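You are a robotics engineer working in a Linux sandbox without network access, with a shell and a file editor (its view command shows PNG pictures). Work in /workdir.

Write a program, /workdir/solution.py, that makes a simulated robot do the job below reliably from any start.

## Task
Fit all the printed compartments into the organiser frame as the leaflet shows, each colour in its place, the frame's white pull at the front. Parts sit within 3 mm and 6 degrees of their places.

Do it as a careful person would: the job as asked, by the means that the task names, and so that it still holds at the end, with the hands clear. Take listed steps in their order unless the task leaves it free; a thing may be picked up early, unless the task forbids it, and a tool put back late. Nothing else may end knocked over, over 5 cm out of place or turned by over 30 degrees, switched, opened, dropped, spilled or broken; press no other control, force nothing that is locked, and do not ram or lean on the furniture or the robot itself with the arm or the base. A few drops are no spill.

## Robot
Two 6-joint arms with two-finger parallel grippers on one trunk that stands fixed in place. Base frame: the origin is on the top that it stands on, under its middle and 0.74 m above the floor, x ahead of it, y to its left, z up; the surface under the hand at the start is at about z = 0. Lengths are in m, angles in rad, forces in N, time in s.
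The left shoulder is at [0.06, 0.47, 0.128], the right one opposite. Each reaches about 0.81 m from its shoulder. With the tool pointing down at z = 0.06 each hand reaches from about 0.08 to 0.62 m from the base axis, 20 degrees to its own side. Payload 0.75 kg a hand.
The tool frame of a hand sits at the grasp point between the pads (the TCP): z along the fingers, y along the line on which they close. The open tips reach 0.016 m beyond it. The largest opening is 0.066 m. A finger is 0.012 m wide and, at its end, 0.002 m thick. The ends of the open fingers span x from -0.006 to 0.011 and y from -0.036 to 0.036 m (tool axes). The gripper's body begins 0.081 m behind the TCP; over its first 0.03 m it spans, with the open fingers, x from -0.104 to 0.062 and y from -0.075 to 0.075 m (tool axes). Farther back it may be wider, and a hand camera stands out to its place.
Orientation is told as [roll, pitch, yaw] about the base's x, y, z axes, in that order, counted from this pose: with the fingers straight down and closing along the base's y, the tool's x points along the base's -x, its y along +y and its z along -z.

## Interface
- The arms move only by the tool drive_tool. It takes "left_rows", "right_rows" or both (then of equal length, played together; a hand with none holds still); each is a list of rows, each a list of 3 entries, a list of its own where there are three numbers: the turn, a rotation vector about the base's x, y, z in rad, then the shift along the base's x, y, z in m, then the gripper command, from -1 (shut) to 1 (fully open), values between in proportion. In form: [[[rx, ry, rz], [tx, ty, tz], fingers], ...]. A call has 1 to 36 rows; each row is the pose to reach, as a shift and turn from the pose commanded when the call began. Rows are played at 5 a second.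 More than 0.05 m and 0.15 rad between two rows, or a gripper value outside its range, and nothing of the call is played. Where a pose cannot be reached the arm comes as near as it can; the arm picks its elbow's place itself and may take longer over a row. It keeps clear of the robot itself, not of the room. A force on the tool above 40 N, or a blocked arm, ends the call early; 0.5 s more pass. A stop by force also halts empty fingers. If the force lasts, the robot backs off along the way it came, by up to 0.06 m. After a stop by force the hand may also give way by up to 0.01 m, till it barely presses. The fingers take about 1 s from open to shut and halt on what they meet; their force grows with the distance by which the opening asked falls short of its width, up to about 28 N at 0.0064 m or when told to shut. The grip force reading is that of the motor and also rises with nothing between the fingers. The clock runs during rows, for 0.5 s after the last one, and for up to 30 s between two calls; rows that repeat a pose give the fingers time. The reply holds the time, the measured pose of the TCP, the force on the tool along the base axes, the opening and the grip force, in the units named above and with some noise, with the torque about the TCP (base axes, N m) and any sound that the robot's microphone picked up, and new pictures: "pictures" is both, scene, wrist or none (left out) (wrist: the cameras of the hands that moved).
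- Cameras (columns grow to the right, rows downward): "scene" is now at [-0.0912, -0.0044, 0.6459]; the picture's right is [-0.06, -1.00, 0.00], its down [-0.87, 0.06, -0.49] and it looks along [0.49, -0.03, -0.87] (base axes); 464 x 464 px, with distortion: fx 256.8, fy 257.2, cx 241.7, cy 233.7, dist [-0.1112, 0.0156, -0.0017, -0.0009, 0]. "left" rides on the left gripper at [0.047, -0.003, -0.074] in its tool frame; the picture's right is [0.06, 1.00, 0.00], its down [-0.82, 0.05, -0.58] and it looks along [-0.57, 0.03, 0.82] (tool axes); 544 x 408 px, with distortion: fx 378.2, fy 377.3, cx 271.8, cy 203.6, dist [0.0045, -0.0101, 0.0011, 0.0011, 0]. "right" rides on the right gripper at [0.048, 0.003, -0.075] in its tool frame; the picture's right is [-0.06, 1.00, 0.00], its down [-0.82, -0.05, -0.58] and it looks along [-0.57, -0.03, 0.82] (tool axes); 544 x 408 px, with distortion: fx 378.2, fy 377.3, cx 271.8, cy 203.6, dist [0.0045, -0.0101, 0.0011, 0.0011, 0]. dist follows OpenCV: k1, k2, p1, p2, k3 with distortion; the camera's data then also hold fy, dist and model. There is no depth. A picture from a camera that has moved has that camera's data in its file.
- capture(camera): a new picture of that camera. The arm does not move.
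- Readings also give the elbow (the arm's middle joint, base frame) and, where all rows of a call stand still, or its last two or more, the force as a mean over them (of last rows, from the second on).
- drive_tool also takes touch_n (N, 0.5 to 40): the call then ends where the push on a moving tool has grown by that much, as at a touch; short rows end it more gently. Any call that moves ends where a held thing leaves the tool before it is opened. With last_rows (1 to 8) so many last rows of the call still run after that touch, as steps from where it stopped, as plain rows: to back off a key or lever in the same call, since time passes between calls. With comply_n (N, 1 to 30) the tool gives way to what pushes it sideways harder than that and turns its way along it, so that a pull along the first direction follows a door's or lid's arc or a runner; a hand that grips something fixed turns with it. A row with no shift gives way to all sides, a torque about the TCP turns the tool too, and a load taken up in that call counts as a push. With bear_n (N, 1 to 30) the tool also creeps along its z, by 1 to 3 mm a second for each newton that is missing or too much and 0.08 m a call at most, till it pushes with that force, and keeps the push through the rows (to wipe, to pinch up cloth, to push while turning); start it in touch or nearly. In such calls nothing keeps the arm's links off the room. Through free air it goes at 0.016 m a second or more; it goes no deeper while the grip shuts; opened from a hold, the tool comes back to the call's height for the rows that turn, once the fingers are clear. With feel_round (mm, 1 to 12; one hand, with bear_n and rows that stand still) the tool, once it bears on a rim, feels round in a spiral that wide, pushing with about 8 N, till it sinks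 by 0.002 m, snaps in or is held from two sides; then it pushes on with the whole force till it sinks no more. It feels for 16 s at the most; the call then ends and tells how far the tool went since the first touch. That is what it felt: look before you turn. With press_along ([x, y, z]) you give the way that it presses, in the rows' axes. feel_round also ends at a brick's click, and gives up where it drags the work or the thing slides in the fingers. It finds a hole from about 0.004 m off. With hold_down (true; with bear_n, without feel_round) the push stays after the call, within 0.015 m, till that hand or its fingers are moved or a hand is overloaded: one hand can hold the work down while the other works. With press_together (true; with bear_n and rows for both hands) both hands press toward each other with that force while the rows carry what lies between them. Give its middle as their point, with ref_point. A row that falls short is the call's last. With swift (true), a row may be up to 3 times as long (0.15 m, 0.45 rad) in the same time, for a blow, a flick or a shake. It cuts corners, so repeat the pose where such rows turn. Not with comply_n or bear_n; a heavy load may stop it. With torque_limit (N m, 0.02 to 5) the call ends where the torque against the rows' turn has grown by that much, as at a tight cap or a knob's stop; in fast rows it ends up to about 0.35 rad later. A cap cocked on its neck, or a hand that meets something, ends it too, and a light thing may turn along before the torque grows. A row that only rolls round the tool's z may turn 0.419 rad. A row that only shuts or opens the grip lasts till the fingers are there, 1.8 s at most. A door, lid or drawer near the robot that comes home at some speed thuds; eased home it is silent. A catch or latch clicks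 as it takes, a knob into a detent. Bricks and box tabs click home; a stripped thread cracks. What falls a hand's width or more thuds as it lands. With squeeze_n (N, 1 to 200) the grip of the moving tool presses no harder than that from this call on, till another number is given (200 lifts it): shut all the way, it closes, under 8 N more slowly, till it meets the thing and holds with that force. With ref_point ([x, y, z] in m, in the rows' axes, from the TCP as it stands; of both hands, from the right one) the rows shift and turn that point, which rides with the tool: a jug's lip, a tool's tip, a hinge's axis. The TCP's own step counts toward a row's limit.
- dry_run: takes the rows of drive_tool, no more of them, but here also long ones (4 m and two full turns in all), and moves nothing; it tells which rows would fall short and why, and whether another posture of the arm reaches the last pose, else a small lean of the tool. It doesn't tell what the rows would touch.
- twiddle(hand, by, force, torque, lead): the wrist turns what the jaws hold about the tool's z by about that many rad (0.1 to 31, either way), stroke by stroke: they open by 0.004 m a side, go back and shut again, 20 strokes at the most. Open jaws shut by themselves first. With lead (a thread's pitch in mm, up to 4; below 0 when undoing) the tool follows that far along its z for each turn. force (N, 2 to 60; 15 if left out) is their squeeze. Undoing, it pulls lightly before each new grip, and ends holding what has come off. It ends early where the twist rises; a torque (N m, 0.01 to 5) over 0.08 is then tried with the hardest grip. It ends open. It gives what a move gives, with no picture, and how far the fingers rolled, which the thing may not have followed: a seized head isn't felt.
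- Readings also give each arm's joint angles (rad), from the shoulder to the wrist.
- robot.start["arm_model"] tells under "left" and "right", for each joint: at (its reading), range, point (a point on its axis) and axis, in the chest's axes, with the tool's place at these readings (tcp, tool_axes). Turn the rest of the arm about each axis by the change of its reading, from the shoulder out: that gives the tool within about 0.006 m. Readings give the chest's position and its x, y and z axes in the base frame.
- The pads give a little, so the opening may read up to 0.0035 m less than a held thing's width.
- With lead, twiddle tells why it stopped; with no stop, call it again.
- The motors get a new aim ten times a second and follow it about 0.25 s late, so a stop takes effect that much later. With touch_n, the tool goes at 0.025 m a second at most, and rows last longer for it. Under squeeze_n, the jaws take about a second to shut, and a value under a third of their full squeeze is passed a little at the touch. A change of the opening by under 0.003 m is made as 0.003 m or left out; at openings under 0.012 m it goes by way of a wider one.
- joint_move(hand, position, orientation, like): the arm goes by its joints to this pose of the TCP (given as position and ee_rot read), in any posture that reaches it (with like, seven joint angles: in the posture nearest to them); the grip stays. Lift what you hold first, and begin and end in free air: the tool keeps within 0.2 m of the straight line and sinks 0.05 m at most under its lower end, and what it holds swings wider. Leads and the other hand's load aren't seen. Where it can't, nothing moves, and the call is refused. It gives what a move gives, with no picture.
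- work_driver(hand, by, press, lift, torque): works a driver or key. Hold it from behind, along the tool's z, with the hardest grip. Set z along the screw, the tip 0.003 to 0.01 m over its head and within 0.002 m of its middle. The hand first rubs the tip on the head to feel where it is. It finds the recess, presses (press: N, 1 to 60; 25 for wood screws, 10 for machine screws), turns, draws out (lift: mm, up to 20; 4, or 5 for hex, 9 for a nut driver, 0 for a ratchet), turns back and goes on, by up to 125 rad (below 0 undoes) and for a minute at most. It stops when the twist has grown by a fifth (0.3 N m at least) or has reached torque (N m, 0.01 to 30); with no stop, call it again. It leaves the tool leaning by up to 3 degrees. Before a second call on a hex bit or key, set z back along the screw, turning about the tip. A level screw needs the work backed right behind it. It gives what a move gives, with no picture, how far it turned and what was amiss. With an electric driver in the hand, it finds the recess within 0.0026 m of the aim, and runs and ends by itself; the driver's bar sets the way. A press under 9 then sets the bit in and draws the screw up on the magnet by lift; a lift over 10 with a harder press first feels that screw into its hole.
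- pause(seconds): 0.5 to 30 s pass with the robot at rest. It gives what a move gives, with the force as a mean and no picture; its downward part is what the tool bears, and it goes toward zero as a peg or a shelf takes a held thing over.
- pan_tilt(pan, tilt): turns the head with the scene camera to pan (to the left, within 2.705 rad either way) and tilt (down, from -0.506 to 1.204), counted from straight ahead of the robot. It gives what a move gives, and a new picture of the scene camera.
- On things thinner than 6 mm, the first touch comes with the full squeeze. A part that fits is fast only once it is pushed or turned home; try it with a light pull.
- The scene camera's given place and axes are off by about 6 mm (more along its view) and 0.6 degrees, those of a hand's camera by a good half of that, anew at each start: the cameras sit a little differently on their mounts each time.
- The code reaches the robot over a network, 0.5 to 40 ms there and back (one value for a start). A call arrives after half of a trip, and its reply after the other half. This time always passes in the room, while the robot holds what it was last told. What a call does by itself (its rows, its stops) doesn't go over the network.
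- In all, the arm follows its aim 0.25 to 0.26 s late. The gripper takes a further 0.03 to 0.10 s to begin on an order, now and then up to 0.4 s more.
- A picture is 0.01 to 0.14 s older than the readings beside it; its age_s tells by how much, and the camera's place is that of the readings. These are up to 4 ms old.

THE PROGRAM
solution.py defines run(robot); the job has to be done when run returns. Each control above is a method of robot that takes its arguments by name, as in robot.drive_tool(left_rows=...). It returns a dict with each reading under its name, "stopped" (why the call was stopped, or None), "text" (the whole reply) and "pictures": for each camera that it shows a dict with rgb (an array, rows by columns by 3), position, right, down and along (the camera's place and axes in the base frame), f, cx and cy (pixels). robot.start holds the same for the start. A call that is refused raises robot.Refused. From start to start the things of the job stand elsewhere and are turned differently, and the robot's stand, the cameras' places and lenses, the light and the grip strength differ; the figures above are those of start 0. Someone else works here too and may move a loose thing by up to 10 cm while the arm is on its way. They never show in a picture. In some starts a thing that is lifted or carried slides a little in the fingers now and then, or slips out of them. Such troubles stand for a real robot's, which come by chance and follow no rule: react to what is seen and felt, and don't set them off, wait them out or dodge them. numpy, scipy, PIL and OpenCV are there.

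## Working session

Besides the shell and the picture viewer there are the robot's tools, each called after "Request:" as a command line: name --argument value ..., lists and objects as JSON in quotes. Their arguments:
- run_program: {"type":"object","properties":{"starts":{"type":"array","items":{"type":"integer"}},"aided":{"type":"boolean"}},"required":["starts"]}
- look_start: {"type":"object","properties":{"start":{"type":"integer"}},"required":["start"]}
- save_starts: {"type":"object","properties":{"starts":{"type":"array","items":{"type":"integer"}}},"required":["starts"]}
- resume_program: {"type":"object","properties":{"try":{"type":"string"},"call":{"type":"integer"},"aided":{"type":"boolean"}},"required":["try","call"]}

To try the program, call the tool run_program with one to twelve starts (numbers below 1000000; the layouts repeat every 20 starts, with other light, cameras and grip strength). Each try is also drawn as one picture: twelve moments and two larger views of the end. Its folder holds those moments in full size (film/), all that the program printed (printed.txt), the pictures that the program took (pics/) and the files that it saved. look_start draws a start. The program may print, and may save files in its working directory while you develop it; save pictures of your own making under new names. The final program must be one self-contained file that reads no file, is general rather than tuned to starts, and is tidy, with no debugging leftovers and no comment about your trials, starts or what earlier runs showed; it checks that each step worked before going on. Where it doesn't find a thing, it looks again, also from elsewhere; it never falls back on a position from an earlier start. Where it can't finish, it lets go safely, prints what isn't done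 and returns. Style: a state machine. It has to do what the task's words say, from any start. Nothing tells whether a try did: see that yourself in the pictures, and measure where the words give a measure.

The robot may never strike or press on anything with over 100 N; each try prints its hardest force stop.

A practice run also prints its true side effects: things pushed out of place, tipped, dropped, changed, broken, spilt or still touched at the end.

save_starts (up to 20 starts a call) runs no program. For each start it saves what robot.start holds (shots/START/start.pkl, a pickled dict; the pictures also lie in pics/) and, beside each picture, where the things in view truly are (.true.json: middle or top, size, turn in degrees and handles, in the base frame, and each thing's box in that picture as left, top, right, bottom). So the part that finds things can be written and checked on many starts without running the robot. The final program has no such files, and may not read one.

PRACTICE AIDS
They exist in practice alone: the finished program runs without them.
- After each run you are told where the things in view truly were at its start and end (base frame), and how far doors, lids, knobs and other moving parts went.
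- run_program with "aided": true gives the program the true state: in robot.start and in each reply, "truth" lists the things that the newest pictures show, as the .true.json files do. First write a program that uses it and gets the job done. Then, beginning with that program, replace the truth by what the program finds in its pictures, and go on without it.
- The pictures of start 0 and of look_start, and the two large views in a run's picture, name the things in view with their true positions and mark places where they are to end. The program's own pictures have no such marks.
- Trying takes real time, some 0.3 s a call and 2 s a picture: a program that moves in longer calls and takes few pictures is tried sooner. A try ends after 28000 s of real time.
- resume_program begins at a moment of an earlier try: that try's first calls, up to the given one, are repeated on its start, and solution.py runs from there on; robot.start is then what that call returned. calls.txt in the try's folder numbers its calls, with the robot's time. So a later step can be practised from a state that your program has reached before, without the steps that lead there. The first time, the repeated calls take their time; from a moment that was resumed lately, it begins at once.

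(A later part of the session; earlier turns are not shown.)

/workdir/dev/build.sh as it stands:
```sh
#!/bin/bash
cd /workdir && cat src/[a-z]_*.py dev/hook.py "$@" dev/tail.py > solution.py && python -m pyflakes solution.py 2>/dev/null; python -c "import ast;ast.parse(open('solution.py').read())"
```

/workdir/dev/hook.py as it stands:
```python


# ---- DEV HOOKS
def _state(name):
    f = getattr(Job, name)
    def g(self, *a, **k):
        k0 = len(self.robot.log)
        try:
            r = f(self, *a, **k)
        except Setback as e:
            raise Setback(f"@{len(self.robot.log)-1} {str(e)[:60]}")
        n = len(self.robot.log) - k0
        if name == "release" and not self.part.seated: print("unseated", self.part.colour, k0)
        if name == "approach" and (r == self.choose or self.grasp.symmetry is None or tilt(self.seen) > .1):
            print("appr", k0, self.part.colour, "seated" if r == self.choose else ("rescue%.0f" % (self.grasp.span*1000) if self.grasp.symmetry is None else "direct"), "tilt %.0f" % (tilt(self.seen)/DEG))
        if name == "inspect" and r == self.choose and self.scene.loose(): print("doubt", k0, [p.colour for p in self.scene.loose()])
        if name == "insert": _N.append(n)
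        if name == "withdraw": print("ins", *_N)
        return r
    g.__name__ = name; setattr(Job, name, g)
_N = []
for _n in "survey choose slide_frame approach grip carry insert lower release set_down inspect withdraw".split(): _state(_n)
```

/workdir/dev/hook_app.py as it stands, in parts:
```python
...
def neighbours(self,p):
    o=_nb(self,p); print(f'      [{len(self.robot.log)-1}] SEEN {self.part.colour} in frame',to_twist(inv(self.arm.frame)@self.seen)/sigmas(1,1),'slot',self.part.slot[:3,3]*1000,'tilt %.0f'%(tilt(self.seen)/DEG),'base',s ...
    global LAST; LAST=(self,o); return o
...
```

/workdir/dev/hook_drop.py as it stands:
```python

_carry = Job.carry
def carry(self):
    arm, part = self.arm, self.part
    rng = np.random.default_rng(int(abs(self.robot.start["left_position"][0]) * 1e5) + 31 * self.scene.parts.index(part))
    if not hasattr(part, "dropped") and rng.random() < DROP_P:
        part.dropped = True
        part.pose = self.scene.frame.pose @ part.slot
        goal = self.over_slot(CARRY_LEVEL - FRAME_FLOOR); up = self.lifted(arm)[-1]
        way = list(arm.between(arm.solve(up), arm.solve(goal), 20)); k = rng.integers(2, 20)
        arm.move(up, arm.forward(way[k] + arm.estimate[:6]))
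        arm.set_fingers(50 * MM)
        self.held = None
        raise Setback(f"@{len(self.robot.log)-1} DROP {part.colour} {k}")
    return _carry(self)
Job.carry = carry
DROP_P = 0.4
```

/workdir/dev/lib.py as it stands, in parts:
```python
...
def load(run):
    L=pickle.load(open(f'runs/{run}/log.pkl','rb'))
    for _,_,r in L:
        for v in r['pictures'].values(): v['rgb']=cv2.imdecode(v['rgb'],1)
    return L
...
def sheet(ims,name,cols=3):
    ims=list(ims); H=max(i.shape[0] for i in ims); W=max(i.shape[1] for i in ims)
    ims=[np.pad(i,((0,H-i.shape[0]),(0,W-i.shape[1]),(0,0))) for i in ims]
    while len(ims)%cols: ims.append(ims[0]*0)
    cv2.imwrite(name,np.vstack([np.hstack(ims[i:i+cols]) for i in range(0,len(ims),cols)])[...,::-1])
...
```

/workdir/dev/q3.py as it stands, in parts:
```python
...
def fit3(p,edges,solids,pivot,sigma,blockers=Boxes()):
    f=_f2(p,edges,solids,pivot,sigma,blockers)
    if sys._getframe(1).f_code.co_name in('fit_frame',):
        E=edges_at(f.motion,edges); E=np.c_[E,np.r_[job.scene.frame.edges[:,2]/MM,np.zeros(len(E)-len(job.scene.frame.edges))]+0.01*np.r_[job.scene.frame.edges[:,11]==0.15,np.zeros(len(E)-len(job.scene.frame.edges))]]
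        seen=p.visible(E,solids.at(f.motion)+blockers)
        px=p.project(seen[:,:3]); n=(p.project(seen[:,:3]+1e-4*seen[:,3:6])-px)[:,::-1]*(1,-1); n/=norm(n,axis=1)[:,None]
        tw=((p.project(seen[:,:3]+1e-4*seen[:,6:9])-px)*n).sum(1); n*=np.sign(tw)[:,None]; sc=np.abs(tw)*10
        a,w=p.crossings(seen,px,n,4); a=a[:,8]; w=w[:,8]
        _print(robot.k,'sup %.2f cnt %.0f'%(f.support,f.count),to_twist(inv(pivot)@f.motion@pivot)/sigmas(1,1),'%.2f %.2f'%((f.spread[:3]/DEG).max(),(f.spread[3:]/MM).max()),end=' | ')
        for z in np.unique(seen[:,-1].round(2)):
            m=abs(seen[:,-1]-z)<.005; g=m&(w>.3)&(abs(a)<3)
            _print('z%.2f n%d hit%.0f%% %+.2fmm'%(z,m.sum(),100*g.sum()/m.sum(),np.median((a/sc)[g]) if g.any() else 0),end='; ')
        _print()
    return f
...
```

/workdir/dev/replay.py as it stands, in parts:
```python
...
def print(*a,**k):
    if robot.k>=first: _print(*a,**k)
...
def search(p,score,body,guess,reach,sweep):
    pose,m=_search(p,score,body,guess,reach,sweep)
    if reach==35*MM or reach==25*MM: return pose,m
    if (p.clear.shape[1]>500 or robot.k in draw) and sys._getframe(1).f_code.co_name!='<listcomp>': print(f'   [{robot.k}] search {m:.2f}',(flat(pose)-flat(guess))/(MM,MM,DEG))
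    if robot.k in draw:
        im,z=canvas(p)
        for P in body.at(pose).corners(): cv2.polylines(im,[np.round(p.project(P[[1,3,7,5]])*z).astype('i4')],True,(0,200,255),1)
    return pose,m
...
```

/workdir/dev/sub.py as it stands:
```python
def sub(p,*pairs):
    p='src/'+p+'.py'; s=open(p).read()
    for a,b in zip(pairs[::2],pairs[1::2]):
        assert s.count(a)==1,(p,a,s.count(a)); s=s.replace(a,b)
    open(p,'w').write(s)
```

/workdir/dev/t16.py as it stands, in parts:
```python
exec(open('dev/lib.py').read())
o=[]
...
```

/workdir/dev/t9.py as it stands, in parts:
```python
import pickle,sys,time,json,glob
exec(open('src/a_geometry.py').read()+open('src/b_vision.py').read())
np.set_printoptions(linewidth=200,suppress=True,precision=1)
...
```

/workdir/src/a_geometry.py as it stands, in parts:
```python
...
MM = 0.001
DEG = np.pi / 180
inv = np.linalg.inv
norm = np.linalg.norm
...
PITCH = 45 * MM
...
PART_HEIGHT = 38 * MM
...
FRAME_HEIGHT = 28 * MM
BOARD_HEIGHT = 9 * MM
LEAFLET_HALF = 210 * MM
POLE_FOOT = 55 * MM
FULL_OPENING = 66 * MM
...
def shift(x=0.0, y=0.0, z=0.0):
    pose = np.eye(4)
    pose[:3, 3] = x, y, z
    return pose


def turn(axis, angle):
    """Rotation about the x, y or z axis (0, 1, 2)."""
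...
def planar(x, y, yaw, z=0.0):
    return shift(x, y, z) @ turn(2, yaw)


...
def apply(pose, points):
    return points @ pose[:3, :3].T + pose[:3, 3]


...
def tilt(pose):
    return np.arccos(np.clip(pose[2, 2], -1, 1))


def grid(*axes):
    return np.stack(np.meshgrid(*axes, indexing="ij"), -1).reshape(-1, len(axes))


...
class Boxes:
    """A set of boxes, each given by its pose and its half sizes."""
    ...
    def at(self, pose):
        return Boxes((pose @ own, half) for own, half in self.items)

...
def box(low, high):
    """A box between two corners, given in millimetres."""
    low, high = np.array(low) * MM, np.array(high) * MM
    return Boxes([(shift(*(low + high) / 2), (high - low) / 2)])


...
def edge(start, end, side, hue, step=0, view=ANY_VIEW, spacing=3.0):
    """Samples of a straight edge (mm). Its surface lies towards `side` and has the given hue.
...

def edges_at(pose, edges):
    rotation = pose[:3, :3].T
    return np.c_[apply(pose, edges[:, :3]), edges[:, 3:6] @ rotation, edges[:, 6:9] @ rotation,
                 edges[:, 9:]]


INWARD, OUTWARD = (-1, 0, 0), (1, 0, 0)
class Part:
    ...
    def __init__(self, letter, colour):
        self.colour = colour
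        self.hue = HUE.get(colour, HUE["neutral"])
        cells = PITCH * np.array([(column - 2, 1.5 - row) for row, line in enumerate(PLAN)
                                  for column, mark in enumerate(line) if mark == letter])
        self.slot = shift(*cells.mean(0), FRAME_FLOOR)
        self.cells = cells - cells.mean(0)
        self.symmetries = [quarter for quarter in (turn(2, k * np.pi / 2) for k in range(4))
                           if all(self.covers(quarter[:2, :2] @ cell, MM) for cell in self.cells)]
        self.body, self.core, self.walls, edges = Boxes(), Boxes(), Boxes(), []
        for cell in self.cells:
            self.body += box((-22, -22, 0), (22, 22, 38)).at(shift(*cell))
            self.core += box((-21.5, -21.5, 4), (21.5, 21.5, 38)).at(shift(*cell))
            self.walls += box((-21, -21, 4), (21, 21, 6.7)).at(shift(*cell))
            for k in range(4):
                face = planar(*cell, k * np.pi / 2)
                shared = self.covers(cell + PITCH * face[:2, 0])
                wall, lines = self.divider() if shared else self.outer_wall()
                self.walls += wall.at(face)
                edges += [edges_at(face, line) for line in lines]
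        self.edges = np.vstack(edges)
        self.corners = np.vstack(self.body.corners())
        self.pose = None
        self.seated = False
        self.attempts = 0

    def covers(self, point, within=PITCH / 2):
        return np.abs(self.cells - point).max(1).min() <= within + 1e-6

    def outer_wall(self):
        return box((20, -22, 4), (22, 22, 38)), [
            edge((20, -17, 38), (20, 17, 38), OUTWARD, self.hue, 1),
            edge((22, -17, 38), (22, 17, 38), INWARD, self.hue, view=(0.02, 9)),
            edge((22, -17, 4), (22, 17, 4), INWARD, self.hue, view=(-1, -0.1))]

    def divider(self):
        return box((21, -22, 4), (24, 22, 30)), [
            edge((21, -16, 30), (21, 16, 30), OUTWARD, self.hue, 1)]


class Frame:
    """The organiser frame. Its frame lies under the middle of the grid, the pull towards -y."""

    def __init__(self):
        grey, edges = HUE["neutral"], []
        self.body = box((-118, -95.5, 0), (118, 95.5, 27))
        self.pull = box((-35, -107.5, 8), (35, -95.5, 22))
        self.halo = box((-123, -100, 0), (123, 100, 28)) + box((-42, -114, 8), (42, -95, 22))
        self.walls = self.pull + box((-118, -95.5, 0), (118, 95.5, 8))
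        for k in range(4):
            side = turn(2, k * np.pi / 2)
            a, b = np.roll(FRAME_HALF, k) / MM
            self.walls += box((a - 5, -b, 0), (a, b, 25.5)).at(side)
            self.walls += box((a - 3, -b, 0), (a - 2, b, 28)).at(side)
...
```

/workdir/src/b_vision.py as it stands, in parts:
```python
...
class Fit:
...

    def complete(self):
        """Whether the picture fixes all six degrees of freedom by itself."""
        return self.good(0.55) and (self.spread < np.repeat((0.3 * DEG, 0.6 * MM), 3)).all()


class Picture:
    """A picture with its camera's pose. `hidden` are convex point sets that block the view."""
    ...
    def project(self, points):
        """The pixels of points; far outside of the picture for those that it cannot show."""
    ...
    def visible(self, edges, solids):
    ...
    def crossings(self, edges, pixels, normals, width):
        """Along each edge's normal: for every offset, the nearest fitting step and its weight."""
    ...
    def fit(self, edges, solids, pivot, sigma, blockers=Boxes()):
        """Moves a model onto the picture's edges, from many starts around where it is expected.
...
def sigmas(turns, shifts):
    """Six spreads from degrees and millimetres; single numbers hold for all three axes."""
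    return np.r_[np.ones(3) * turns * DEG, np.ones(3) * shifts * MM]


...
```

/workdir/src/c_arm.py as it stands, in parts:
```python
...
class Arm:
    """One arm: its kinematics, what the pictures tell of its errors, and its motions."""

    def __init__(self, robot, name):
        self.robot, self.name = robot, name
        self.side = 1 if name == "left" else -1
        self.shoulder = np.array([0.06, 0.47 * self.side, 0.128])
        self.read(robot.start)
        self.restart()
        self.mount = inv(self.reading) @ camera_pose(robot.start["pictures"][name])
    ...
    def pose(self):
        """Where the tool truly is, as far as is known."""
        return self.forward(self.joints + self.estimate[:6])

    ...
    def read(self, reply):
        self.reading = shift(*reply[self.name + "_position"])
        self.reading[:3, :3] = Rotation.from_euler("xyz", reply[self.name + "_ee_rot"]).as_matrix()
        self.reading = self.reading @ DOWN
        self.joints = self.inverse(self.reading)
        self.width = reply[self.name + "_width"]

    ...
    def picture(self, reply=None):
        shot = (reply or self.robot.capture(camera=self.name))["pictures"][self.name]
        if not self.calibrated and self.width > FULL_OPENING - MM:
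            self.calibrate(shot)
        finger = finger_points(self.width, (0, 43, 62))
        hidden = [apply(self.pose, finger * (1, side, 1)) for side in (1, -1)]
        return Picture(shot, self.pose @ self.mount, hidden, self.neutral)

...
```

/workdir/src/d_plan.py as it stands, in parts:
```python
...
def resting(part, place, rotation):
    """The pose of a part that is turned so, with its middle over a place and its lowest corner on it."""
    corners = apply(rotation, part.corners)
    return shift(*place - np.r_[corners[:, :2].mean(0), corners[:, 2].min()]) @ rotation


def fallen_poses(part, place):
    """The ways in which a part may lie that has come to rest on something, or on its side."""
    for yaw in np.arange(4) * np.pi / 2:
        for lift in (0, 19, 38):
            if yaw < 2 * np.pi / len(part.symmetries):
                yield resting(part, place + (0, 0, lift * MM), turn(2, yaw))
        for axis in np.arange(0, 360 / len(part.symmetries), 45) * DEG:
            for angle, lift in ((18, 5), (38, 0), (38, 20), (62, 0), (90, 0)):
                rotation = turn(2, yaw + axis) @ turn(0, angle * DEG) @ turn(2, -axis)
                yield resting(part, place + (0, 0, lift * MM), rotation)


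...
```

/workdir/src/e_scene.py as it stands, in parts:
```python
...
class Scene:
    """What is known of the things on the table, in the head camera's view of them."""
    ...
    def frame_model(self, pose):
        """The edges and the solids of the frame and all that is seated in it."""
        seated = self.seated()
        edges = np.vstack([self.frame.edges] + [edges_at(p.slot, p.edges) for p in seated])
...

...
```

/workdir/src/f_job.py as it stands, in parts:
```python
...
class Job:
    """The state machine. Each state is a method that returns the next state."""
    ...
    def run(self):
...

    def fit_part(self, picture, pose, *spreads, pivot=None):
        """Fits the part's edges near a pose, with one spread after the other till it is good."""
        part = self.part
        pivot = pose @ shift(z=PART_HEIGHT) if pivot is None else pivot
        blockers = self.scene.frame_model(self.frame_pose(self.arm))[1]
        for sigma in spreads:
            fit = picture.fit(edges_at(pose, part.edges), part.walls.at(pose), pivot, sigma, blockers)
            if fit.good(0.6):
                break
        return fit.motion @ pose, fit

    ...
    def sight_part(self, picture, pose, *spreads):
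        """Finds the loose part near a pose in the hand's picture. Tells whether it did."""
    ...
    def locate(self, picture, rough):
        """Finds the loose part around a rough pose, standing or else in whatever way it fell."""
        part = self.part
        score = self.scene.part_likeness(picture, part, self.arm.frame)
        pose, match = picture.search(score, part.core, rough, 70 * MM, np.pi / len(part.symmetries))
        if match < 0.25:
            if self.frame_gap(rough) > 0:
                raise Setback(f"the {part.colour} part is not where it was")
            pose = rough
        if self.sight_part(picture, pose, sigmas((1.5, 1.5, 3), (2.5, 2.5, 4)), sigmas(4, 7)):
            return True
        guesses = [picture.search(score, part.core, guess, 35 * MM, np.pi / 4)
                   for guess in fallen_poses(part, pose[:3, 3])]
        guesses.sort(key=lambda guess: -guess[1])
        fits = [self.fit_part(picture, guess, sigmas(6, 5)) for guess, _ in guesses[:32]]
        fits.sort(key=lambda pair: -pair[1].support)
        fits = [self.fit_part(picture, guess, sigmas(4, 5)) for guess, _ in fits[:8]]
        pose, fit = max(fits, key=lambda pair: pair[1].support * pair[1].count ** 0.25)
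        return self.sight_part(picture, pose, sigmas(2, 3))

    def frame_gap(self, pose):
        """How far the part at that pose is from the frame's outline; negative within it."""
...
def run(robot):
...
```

View /workdir/dev/a.png

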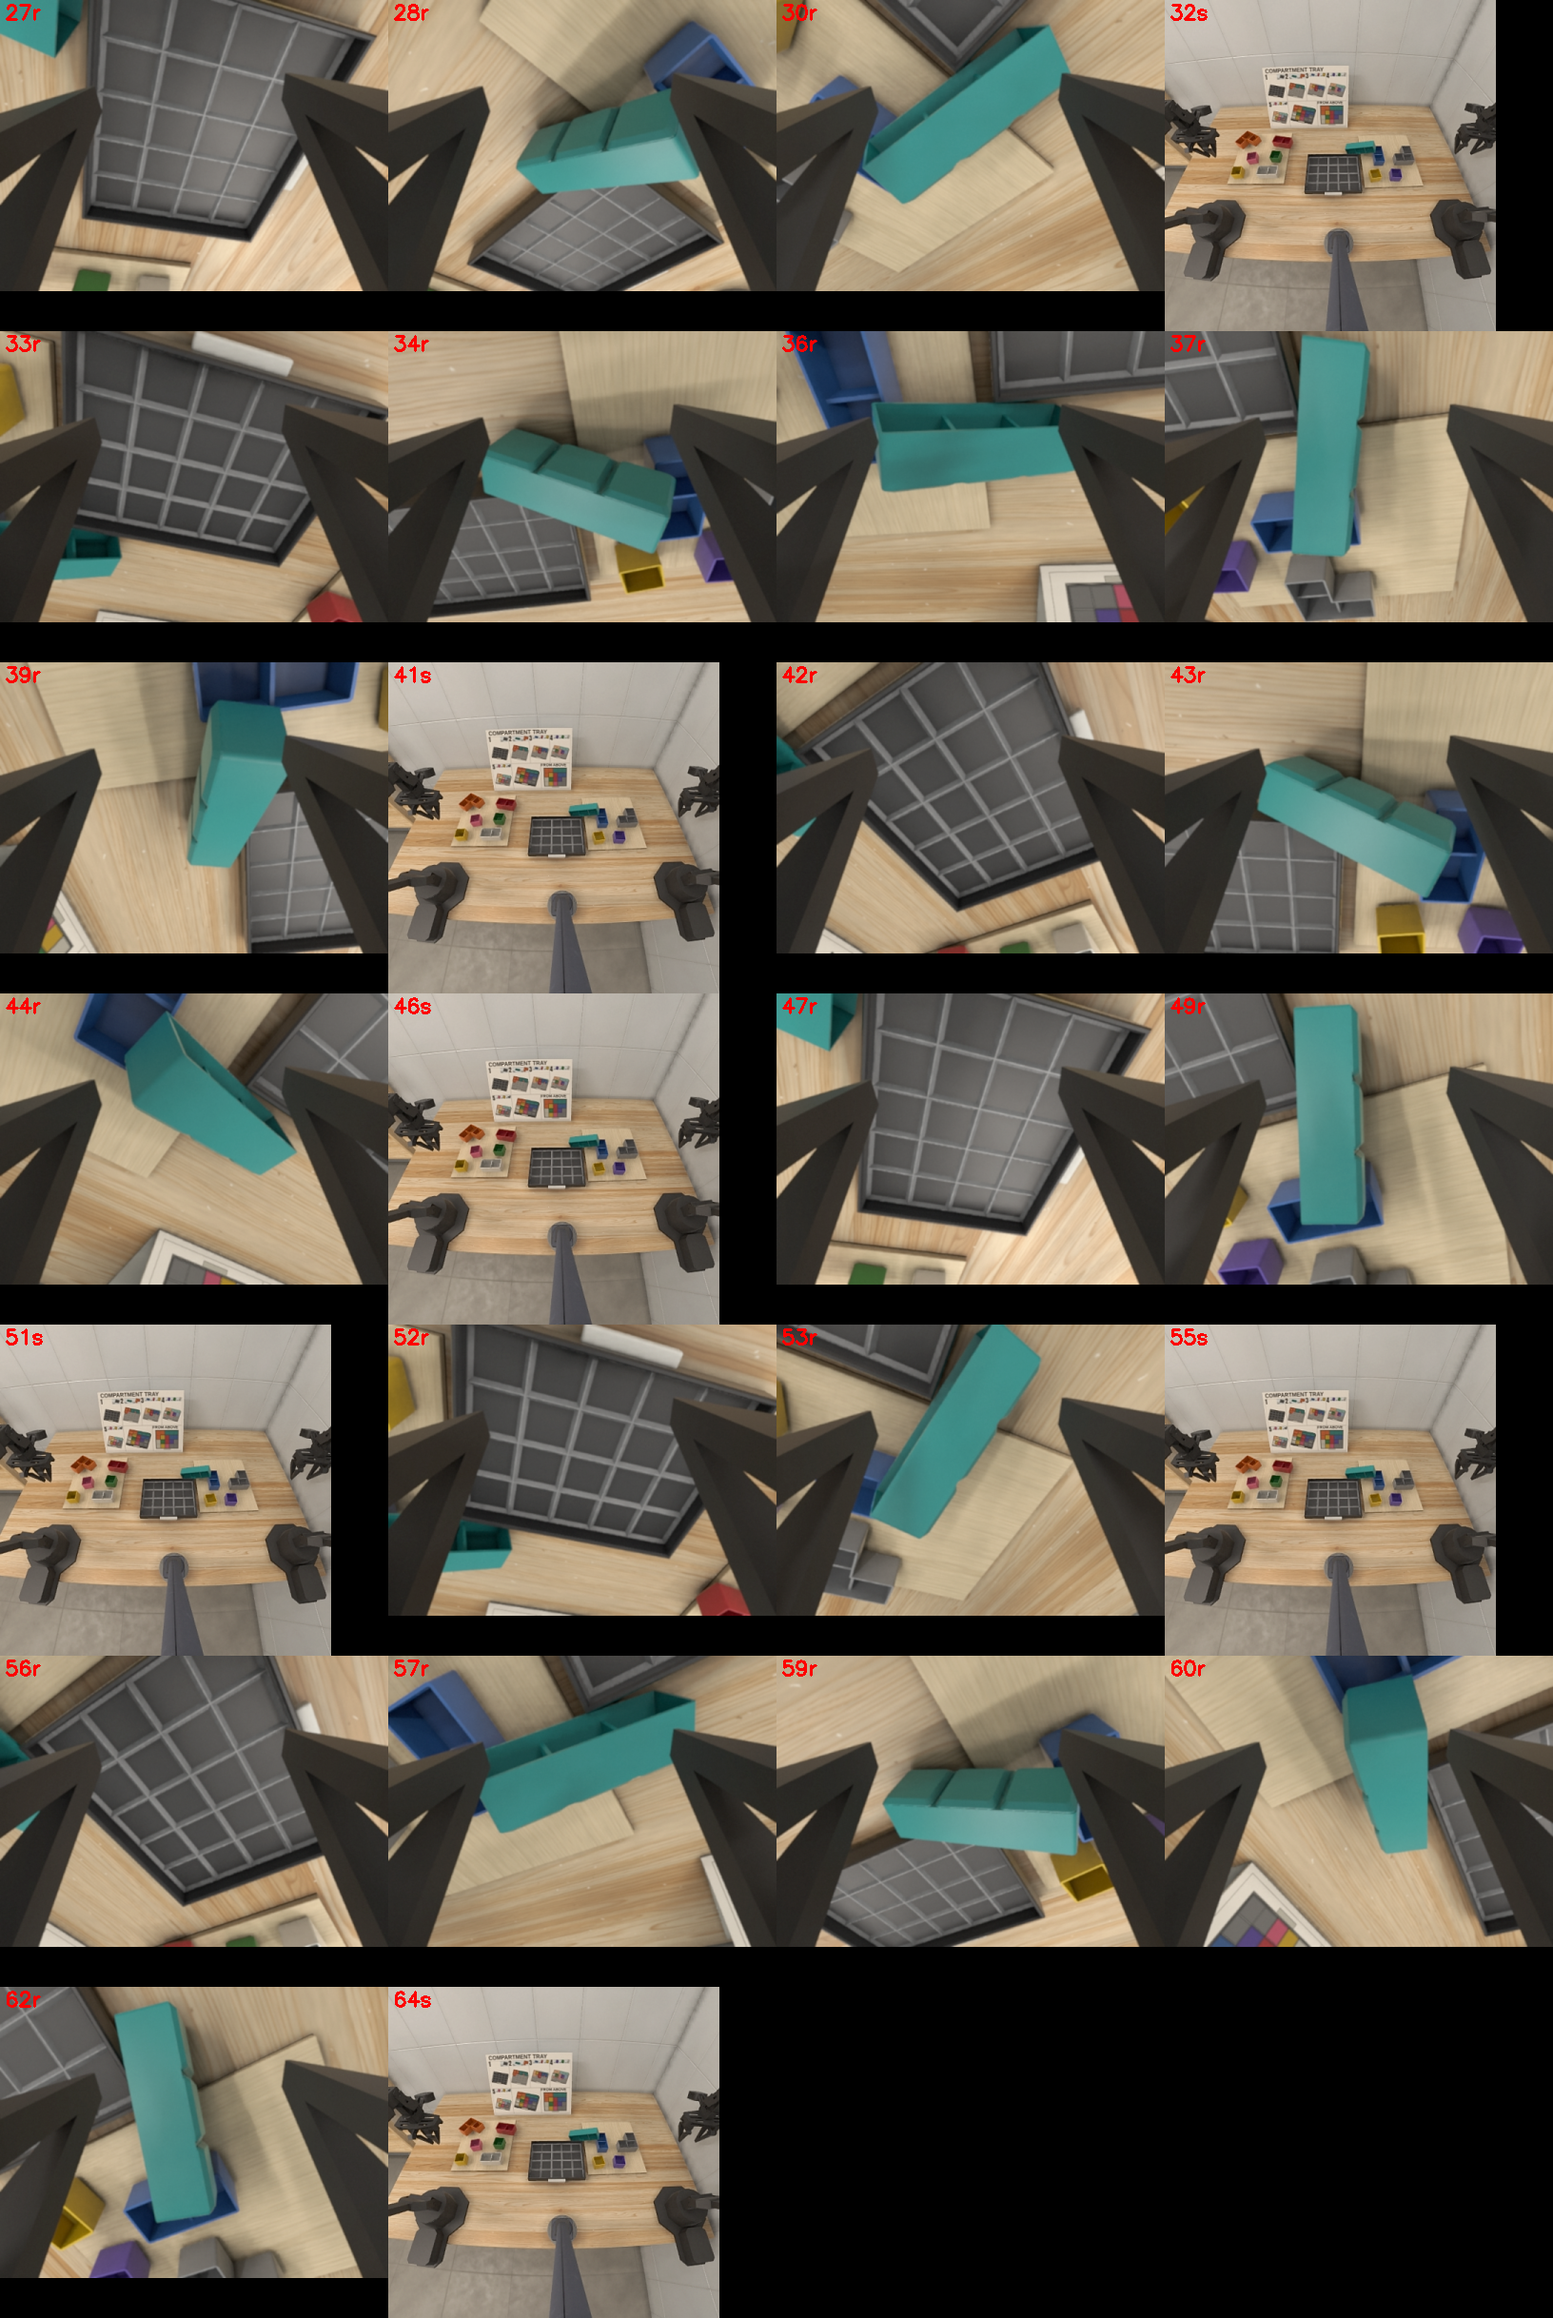

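```bash
cd /workdir && cp -r src dev/src_016 && cat > /tmp/e.py <<'EOF'
exec(open('dev/sub.py').read())
sub('a_geometry','''def edges_at(pose, edges):''','''def contour(start, end, normal_a, normal_b, hue):
    """An edge between two faces, for the views in which just one of them shows."""
    a, b = (np.array(normal) / norm(normal) for normal in (normal_a, normal_b))
    limit = norm(a - b) / norm(a + b)
    return edge(start, end, -(a + b), hue, view=(-limit, limit))


def edges_at(pose, edges):''',
'''        self.body, self.core, self.walls, edges = Boxes(), Boxes(), Boxes(), []
        for cell in self.cells:
            self.body += box((-22, -22, 0), (22, 22, 38)).at(shift(*cell))
            self.core += box((-21.5, -21.5, 4), (21.5, 21.5, 38)).at(shift(*cell))
            self.walls += box((-21, -21, 4), (21, 21, 6.7)).at(shift(*cell))
            for k in range(4):
                face = planar(*cell, k * np.pi / 2)
                shared = self.covers(cell + PITCH * face[:2, 0])
                wall, lines = self.divider() if shared else self.outer_wall()
                self.walls += wall.at(face)
                edges += [edges_at(face, line) for line in lines]
        self.edges = np.vstack(edges)
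''','''        self.body = self.core = self.walls = self.bulk = Boxes()
        edges, outline = [], []
        for cell in self.cells:
            self.body += box((-22, -22, 0), (22, 22, 38)).at(shift(*cell))
            self.core += box((-21.5, -21.5, 4), (21.5, 21.5, 38)).at(shift(*cell))
            self.walls += box((-21, -21, 4), (21, 21, 6.7)).at(shift(*cell))
            for k in range(4):
                face = planar(*cell, k * np.pi / 2)
                shared = self.covers(cell + PITCH * face[:2, 0])
                wall, lines = self.divider() if shared else self.outer_wall()
                self.walls += wall.at(face)
                self.bulk += box((0, -19.5, 4), (22, 19.5, 38)).at(face)
                edges += [edges_at(face, line) for line in lines]
                if not shared:
                    ends = [end for end in (1, -1) if not self.covers(cell + end * PITCH * face[:2, 1])]
                    outline += [edges_at(face, line) for line in self.wall_outline(ends)]
        self.edges, self.outline = np.vstack(edges), np.vstack(outline)
''',
'''            edge((21, -16, 30), (21, 16, 30), OUTWARD, self.hue, 1)]
''','''            edge((21, -16, 30), (21, 16, 30), OUTWARD, self.hue, 1)]

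    def wall_outline(self, ends):
        chamfer = (4, 0, -3.3)
        return [edge((20, -17, 38), (20, 17, 38), OUTWARD, self.hue),
                contour((22, -17, 38), (22, 17, 38), OUTWARD, (0, 0, 1), self.hue),
                contour((22, -17, 4), (22, 17, 4), OUTWARD, chamfer, self.hue),
                contour((18.7, -15, 0), (18.7, 15, 0), chamfer, (0, 0, -1), self.hue),
                *(contour((22, 20.2 * end, 6), (22, 20.2 * end, 36), OUTWARD, (1, end, 0), self.hue)
                  for end in ends)]

    def model(self, pose):
        """The edges and the solids of the part: its rims, or its whole outline if it is tipped."""
        edges, solids = (self.edges, self.walls) if tilt(pose) < TIPPED else (self.outline, self.bulk)
        return edges_at(pose, edges), solids.at(pose)
''',
'''BOARD_HEIGHT = 9 * MM
''','''BOARD_HEIGHT = 9 * MM
TIPPED = 30 * DEG
''')
sub('d_plan','''    for yaw in np.arange(4) * np.pi / 2:
        for lift in (0, 19, 38):
            if yaw < 2 * np.pi / len(part.symmetries):
                yield resting(part, place + (0, 0, lift * MM), turn(2, yaw))
        for axis in np.arange(0, 360 / len(part.symmetries), 45) * DEG:
            for angle, lift in ((18, 5), (38, 0), (38, 20), (62, 0), (90, 0)):
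                rotation = turn(2, yaw + axis) @ turn(0, angle * DEG) @ turn(2, -axis)
                yield resting(part, place + (0, 0, lift * MM), rotation)
''','''    for angle, step, lifts in ((0, 360, (0, 19, 38)), (18, 45, [5]), (38, 45, (0, 20)),
                               (62, 22.5, [0]), (90, 22.5, (0, 15)), (180, 360, [0])):
        axes = np.arange(0, 360 / len(part.symmetries), step)
        for axis, yaw, lift in grid(axes, (0, 90, 180, 270), lifts) * (DEG, DEG, MM):
            rotation = turn(2, yaw + axis) @ turn(0, angle * DEG) @ turn(2, -axis)
            yield resting(part, place + (0, 0, lift), rotation)
''')
sub('f_job','''            fit = picture.fit(edges_at(pose, part.edges), part.walls.at(pose), pivot, sigma, blockers)
''','''            fit = picture.fit(*part.model(pose), pivot, sigma, blockers)
''')
EOF
python /tmp/e.py; cat > dev/mkfall.py <<'EOF'
# collects (job state, picture, rough) at locate calls of logged drop runs, with the old source
import pickle,sys,glob,copy
for f in sorted(glob.glob(sys.argv[1]+'/[a-z]_*.py')): exec(compile(open(f).read(),f,'exec'),globals())
exec(open('dev/hook.py').read()); exec(open('dev/hook_drop.py').read())
class End(Exception): pass
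out=[]
_loc=Job.locate
def locate(self,p,rough):
    r=_loc(self,p,rough)
    if getattr(self.part,'dropped',0) or not r:
        sc=self.scene
        out.append(dict(run=RUN,k=self.robot.k,shot=p.shot,pose=p.pose.copy(),clear=p.clear.copy(),neutral=p.neutral,rough=rough,part=sc.parts.index(self.part),seated=[q.seated for q in sc.parts],frame=self.arm.frame,name=self.arm.name,ok=r,seen=self.seen))
    return r
Job.locate=locate
_p=print; print=lambda *a,**k:None
for RUN in sys.argv[3:]:
    L=pickle.load(open(f'runs/{RUN}/log.pkl','rb'))
    for _,_,r in L:
        for v in r['pictures'].values(): v['rgb']=cv2.imdecode(v['rgb'],1)
    class Fake:
        class Refused(Exception): pass
        def __init__(s): s.start=L[0][2]; s.k=0
        log=property(lambda s: range(s.k+1))
        def __getattr__(s,name):
            def call(**kw):
                s.k+=1
                if s.k>=len(L) or L[s.k][0]!=name: raise End(s.k)
                return L[s.k][2]
            return call
    try: Job(Fake()).run()
    except End as e: _p(RUN,'ended',e)
pickle.dump(out,open(sys.argv[2],'wb')); _p(len(out))
EOF
nproc; for s in 39 0 1 2 3 4; do python dev/mkfall.py dev/src_016 dev/fall_016_$s.pkl 016_start$s & done; wait
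```

```text
2
6
6
3
17
19
10
```

```bash
cd /workdir && cat > /tmp/e.py <<'EOF'
exec(open('dev/sub.py').read())
sub('f_job','''        guesses = [picture.search(score, part.core, guess, 35 * MM, np.pi / 4)
                   for guess in fallen_poses(part, pose[:3, 3])]
        guesses.sort(key=lambda guess: -guess[1])
        fits = [self.fit_part(picture, guess, sigmas(6, 5)) for guess, _ in guesses[:32]]
        fits.sort(key=lambda pair: -pair[1].support)
        fits = [self.fit_part(picture, guess, sigmas(4, 5)) for guess, _ in fits[:8]]
        pose, fit = max(fits, key=lambda pair: pair[1].support * pair[1].count ** 0.25)
        return self.sight_part(picture, pose, sigmas(2, 3))
''','''        guesses = [picture.search(score, part.core, guess, 35 * MM, np.pi / 4)
                   for guess in fallen_poses(part, pose[:3, 3])]
        poses = [guess for guess, _ in sorted(guesses, key=lambda pair: -pair[1])]
        for count, sigma in ((48, sigmas(7, 7)), (16, sigmas(4, 5)), (4, sigmas(2, 3))):
            fits = [self.fit_part(picture, pose, sigma, whole=True) for pose in poses[:count]]
            poses = [pose for pose, fit in sorted(fits, key=lambda pair: -pair[1].merit())]
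        open_to_view = (inv(poses[0]) @ picture.pose)[2, 3] > 2 * PART_HEIGHT
        return ((open_to_view or tilt(poses[0]) > 150 * DEG)
                and self.sight_part(picture, poses[0], sigmas(2, 3)))
''',
'''    def fit_part(self, picture, pose, *spreads, pivot=None):''','''    def fit_part(self, picture, pose, *spreads, pivot=None, whole=False):''',
'''picture.fit(*part.model(pose), pivot, sigma, blockers)''','''picture.fit(*part.model(pose, whole), pivot, sigma, blockers)''')
sub('a_geometry','''    def model(self, pose):
        """The edges and the solids of the part: its rims, or its whole outline if it is tipped."""
        edges, solids = (self.edges, self.walls) if tilt(pose) < TIPPED else (self.outline, self.bulk)
        return edges_at(pose, edges), solids.at(pose)
''','''    def model(self, pose, whole=False):
        """The edges and the solids of the part: its rims, or its whole outline if it is tipped."""
        if whole or tilt(pose) > TIPPED:
            return edges_at(pose, self.outline), self.bulk.at(pose)
        return edges_at(pose, self.edges), self.walls.at(pose)
''')
sub('b_vision','''    def complete(self):''','''    def merit(self):
        return self.support * self.count ** 0.25

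    def complete(self):''')
EOF
python /tmp/e.py; cat > dev/t18.py <<'EOF'
exec(open('dev/lib.py').read())
cases=[c for f in sorted(glob.glob(sys.argv[1])) for c in pickle.load(open(f,'rb'))]
draw=sys.argv[2].split(',') if len(sys.argv)>2 else []
only=len(sys.argv)>3
ims=[]
_fp=Job.fit_part
def fit_part(s,p,pose,*a,**k):
    r=_fp(s,p,pose,*a,**k); s.nfit+=1
    if k.get('whole') and a[0][0]<2.5*DEG: s.fin.append(r)
    s.last=r; return r
Job.fit_part=fit_part
for c in cases:
    tag=c['run'].split('start')[1]+':'+str(c['k'])
    if only and tag not in draw: continue
    j=Job.__new__(Job); j.scene=Scene(); j.nfit=0; j.fin=[]
    for q,s in zip(j.scene.parts,c['seated']): q.seated=s
    j.part=j.scene.parts[c['part']]; j.part.pose=c['rough']; j.arm=types.SimpleNamespace(frame=c['frame'],learn=lambda p,t,s,l:s)
    p=Picture(c['shot'],c['pose'],neutral=c['neutral']); p.clear=c['clear']
    t=time.process_time()
    try: ok=j.locate(p,c['rough'])
    except Setback as e: print(tag,e); continue
    pose,f=j.last if ok or not j.fin else max(j.fin,key=lambda x:x[1].merit())
    q=inv(c['frame'])@pose
    if j.nfit>1 or tilt(pose)>.1: print(tag,j.part.colour,ok,'sup %.2f cnt %.0f'%(f.support,f.count),'tilt %.0f'%(tilt(pose)/DEG),'mid',(q@shift(z=.019))[:3,3]*1000,'z',np.round(q[:3,2]*100),'low %.0f'%(apply(pose,j.part.corners)[:,2].min()*1000),'%.1fs'%(time.process_time()-t))
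    if tag in draw:
        z=1.; im=(255*(p.shot['rgb']/255.)**.8).astype('u1').copy(); e,s=j.part.model(pose,True); seen=p.visible(e,s+j.scene.frame_model(c['frame'])[1])
        px=p.project(seen[:,:3]); n=(p.project(seen[:,:3]+1e-4*seen[:,3:6])-px)[:,::-1]*(1,-1); n/=norm(n,axis=1)[:,None]
        n*=np.sign(((p.project(seen[:,:3]+1e-4*seen[:,6:9])-px)*n).sum(1))[:,None]
        a,w=p.crossings(seen,px,n,4); o=w[:,8]*np.exp(-.5*(a[:,8]/.8)**2)>.4
        for u,oo in zip(px,o): cv2.circle(im,tuple(int(x) for x in np.round(u)),1,(255,255,255) if oo else (255,0,0),-1)
        cv2.putText(im,tag,(5,25),0,.9,(255,0,0),2); ims.append(im)
if ims: sheet(ims,'dev/a.png',3)
EOF
python dev/t18.py 'dev/fall_016_*.pkl' 1:124,2:28,2:30,2:36,3:151,2:57
```

```text
0:27 teal True sup 0.97 cnt 182 tilt 1 mid [60.9 74.5 46.8] z [  1.  -1. 100.] low 27 10.6s
0:104 purple True sup 0.91 cnt 94 tilt 34 mid [ 89.8 -22.1  33.4] z [-56.  -1.  83.] low 5 7.3s
0:137 white True sup 0.92 cnt 131 tilt 17 mid [-147.5  -49.3   37.9] z [-29.   1.  96.] low 7 0.2s
1:41 orange True sup 0.93 cnt 182 tilt 44 mid [-289.5  129.4   44.6] z [-70.   4.  72.] low 7 12.5s
1:91 yellow True sup 0.96 cnt 84 tilt 0 mid [-221.2   -3.2   66.4] z [  1.   0. 100.] low 46 6.9s
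1:124 green True sup 0.90 cnt 58 tilt 179 mid [-45.9 -53.   27.8] z [  -1.   -1. -100.] low 9 6.5s
1:128 green True sup 0.93 cnt 59 tilt 179 mid [-46.4 -54.1  30. ] z [   0.   -2. -100.] low 10 6.5s
1:133 green True sup 0.84 cnt 51 tilt 179 mid [-47.1 -54.1  29.9] z [  -2.   -1. -100.] low 11 6.7s
1:137 green True sup 0.81 cnt 49 tilt 179 mid [-48.6 -55.   27.9] z [   2.   -1. -100.] low 8 6.6s
1:142 green False sup 0.67 cnt 68 tilt 10 mid [-43.6 -54.9  29. ] z [-17.  -3.  98.] low 5 6.8s
1:147 green True sup 0.85 cnt 51 tilt 179 mid [-44.5 -56.6  28.8] z [  -0.    2. -100.] low 9 6.9s
1:149 green True sup 0.94 cnt 60 tilt 180 mid [-45.7 -52.7  28.6] z [  -0.    0. -100.] low 10 6.5s
2:28 teal False sup 0.92 cnt 75 tilt 89 mid [128.4 113.   47.4] z [-24. -97.   1.] low 1 7.2s
2:30 teal False sup 0.72 cnt 124 tilt 105 mid [135.5 113.7  72.7] z [-11. -96. -27.] low 26 7.6s
2:34 teal False sup 0.90 cnt 87 tilt 90 mid [128.3 110.1  46.5] z [-23. -97.  -1.] low -0 7.2s
2:36 teal False sup 0.86 cnt 67 tilt 86 mid [127.7 113.2  43.9] z [19. 98.  7.] low -4 6.9s
2:37 teal False sup 0.82 cnt 95 tilt 89 mid [139.1 106.9  38.1] z [22. 97.  1.] low -9 6.9s
2:39 teal False sup 0.70 cnt 69 tilt 88 mid [126.6 112.9  48.2] z [-23. -97.   4.] low -1 7.2s
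2:43 teal False sup 0.97 cnt 91 tilt 90 mid [128.6 111.2  46.5] z [-23. -97.  -1.] low -0 7.4s
2:44 teal False sup 0.69 cnt 72 tilt 89 mid [127.2 114.6  41. ] z [22. 97.  2.] low -7 7.6s
2:49 teal False sup 0.92 cnt 94 tilt 87 mid [129.5 112.   45.2] z [-25. -97.   5.] low -2 7.3s
2:53 teal False sup 0.88 cnt 170 tilt 98 mid [134.4 115.8  41.8] z [-17. -98. -13.] low -7 7.4s
2:57 teal False sup 0.78 cnt 136 tilt 112 mid [150.  131.6  26.2] z [ -6. -93. -37.] low -3 7.1s
2:59 teal False sup 0.89 cnt 81 tilt 90 mid [129.3 111.   46.6] z [-24. -97.   0.] low -0 7.7s
2:60 teal False sup 0.95 cnt 98 tilt 91 mid [127.1 114.3  46.5] z [-23. -97.  -1.] low -1 7.4s
2:62 teal False sup 0.89 cnt 92 tilt 90 mid [130.4 112.3  46.1] z [-22. -97.  -1.] low -1 11.2s
2:132 purple True sup 0.79 cnt 81 tilt 34 mid [ 88.2 -22.2  33.6] z [-56.   2.  83.] low 5 9.5s
2:186 green False sup 0.72 cnt 77 tilt 115 mid [-153.    99.9   19.1] z [-19. -89. -42.] low -9 9.3s
3:119 green True sup 0.74 cnt 65 tilt 22 mid [-147.1   56.5   32.5] z [-24.  29.  93.] low 6 9.4s
3:151 pink True sup 0.85 cnt 91 tilt 91 mid [-18.8 -64.5  34.2] z [   5. -100.   -2.] low 9 7.7s
3:155 pink False sup 0.82 cnt 86 tilt 88 mid [-13.5 -69.8  40. ] z [ -4. 100.   4.] low 17 6.9s
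3:159 pink False sup 0.91 cnt 40 tilt 89 mid [-19.4 -68.3  31. ] z [   7. -100.    2.] low 7 7.3s
3:161 pink False sup 0.85 cnt 90 tilt 90 mid [-16.4 -66.8  32.2] z [   5. -100.   -1.] low 9 7.0s
3:165 pink False sup 0.88 cnt 39 tilt 92 mid [-17.8 -67.4  33.1] z [   5. -100.   -4.] low 8 6.5s
3:167 pink True sup 0.89 cnt 95 tilt 90 mid [-17.  -65.1  33.5] z [   6. -100.   -1.] low 9 6.8s
3:172 pink False sup 0.88 cnt 40 tilt 88 mid [-16.5 -70.   31.5] z [   5. -100.    4.] low 7 6.4s
3:174 pink True sup 0.85 cnt 91 tilt 91 mid [-19.3 -65.9  33.4] z [   5. -100.   -1.] low 9 6.8s
3:179 pink False sup 0.89 cnt 41 tilt 88 mid [-16.3 -68.3  32.5] z [   5. -100.    2.] low 8 6.5s
3:180 pink False sup 0.84 cnt 87 tilt 94 mid [-20.2 -65.   32. ] z [   4. -100.   -7.] low 7 7.8s
3:181 pink True sup 0.89 cnt 95 tilt 90 mid [-17.2 -66.1  32.2] z [   6. -100.   -1.] low 9 7.0s
3:195 yellow True sup 0.85 cnt 75 tilt 1 mid [ 35.1 -42.2  64.9] z [ -1.   1. 100.] low 46 7.1s
39:135 pink True sup 0.96 cnt 85 tilt 14 mid [-91.1 -54.7  60.9] z [-25.   1.  97.] low 37 6.9s
4:66 blue True sup 0.77 cnt 118 tilt 17 mid [80.2 10.5 39.3] z [-28.  -2.  96.] low 7 8.6s
4:88 red True sup 0.88 cnt 119 tilt 0 mid [-94.4  59.2  64.5] z [ -0.  -0. 100.] low 45 8.8s
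4:152 pink True sup 0.90 cnt 79 tilt 1 mid [-65.9 -39.6  63.8] z [ -1.   1. 100.] low 45 7.3s
```

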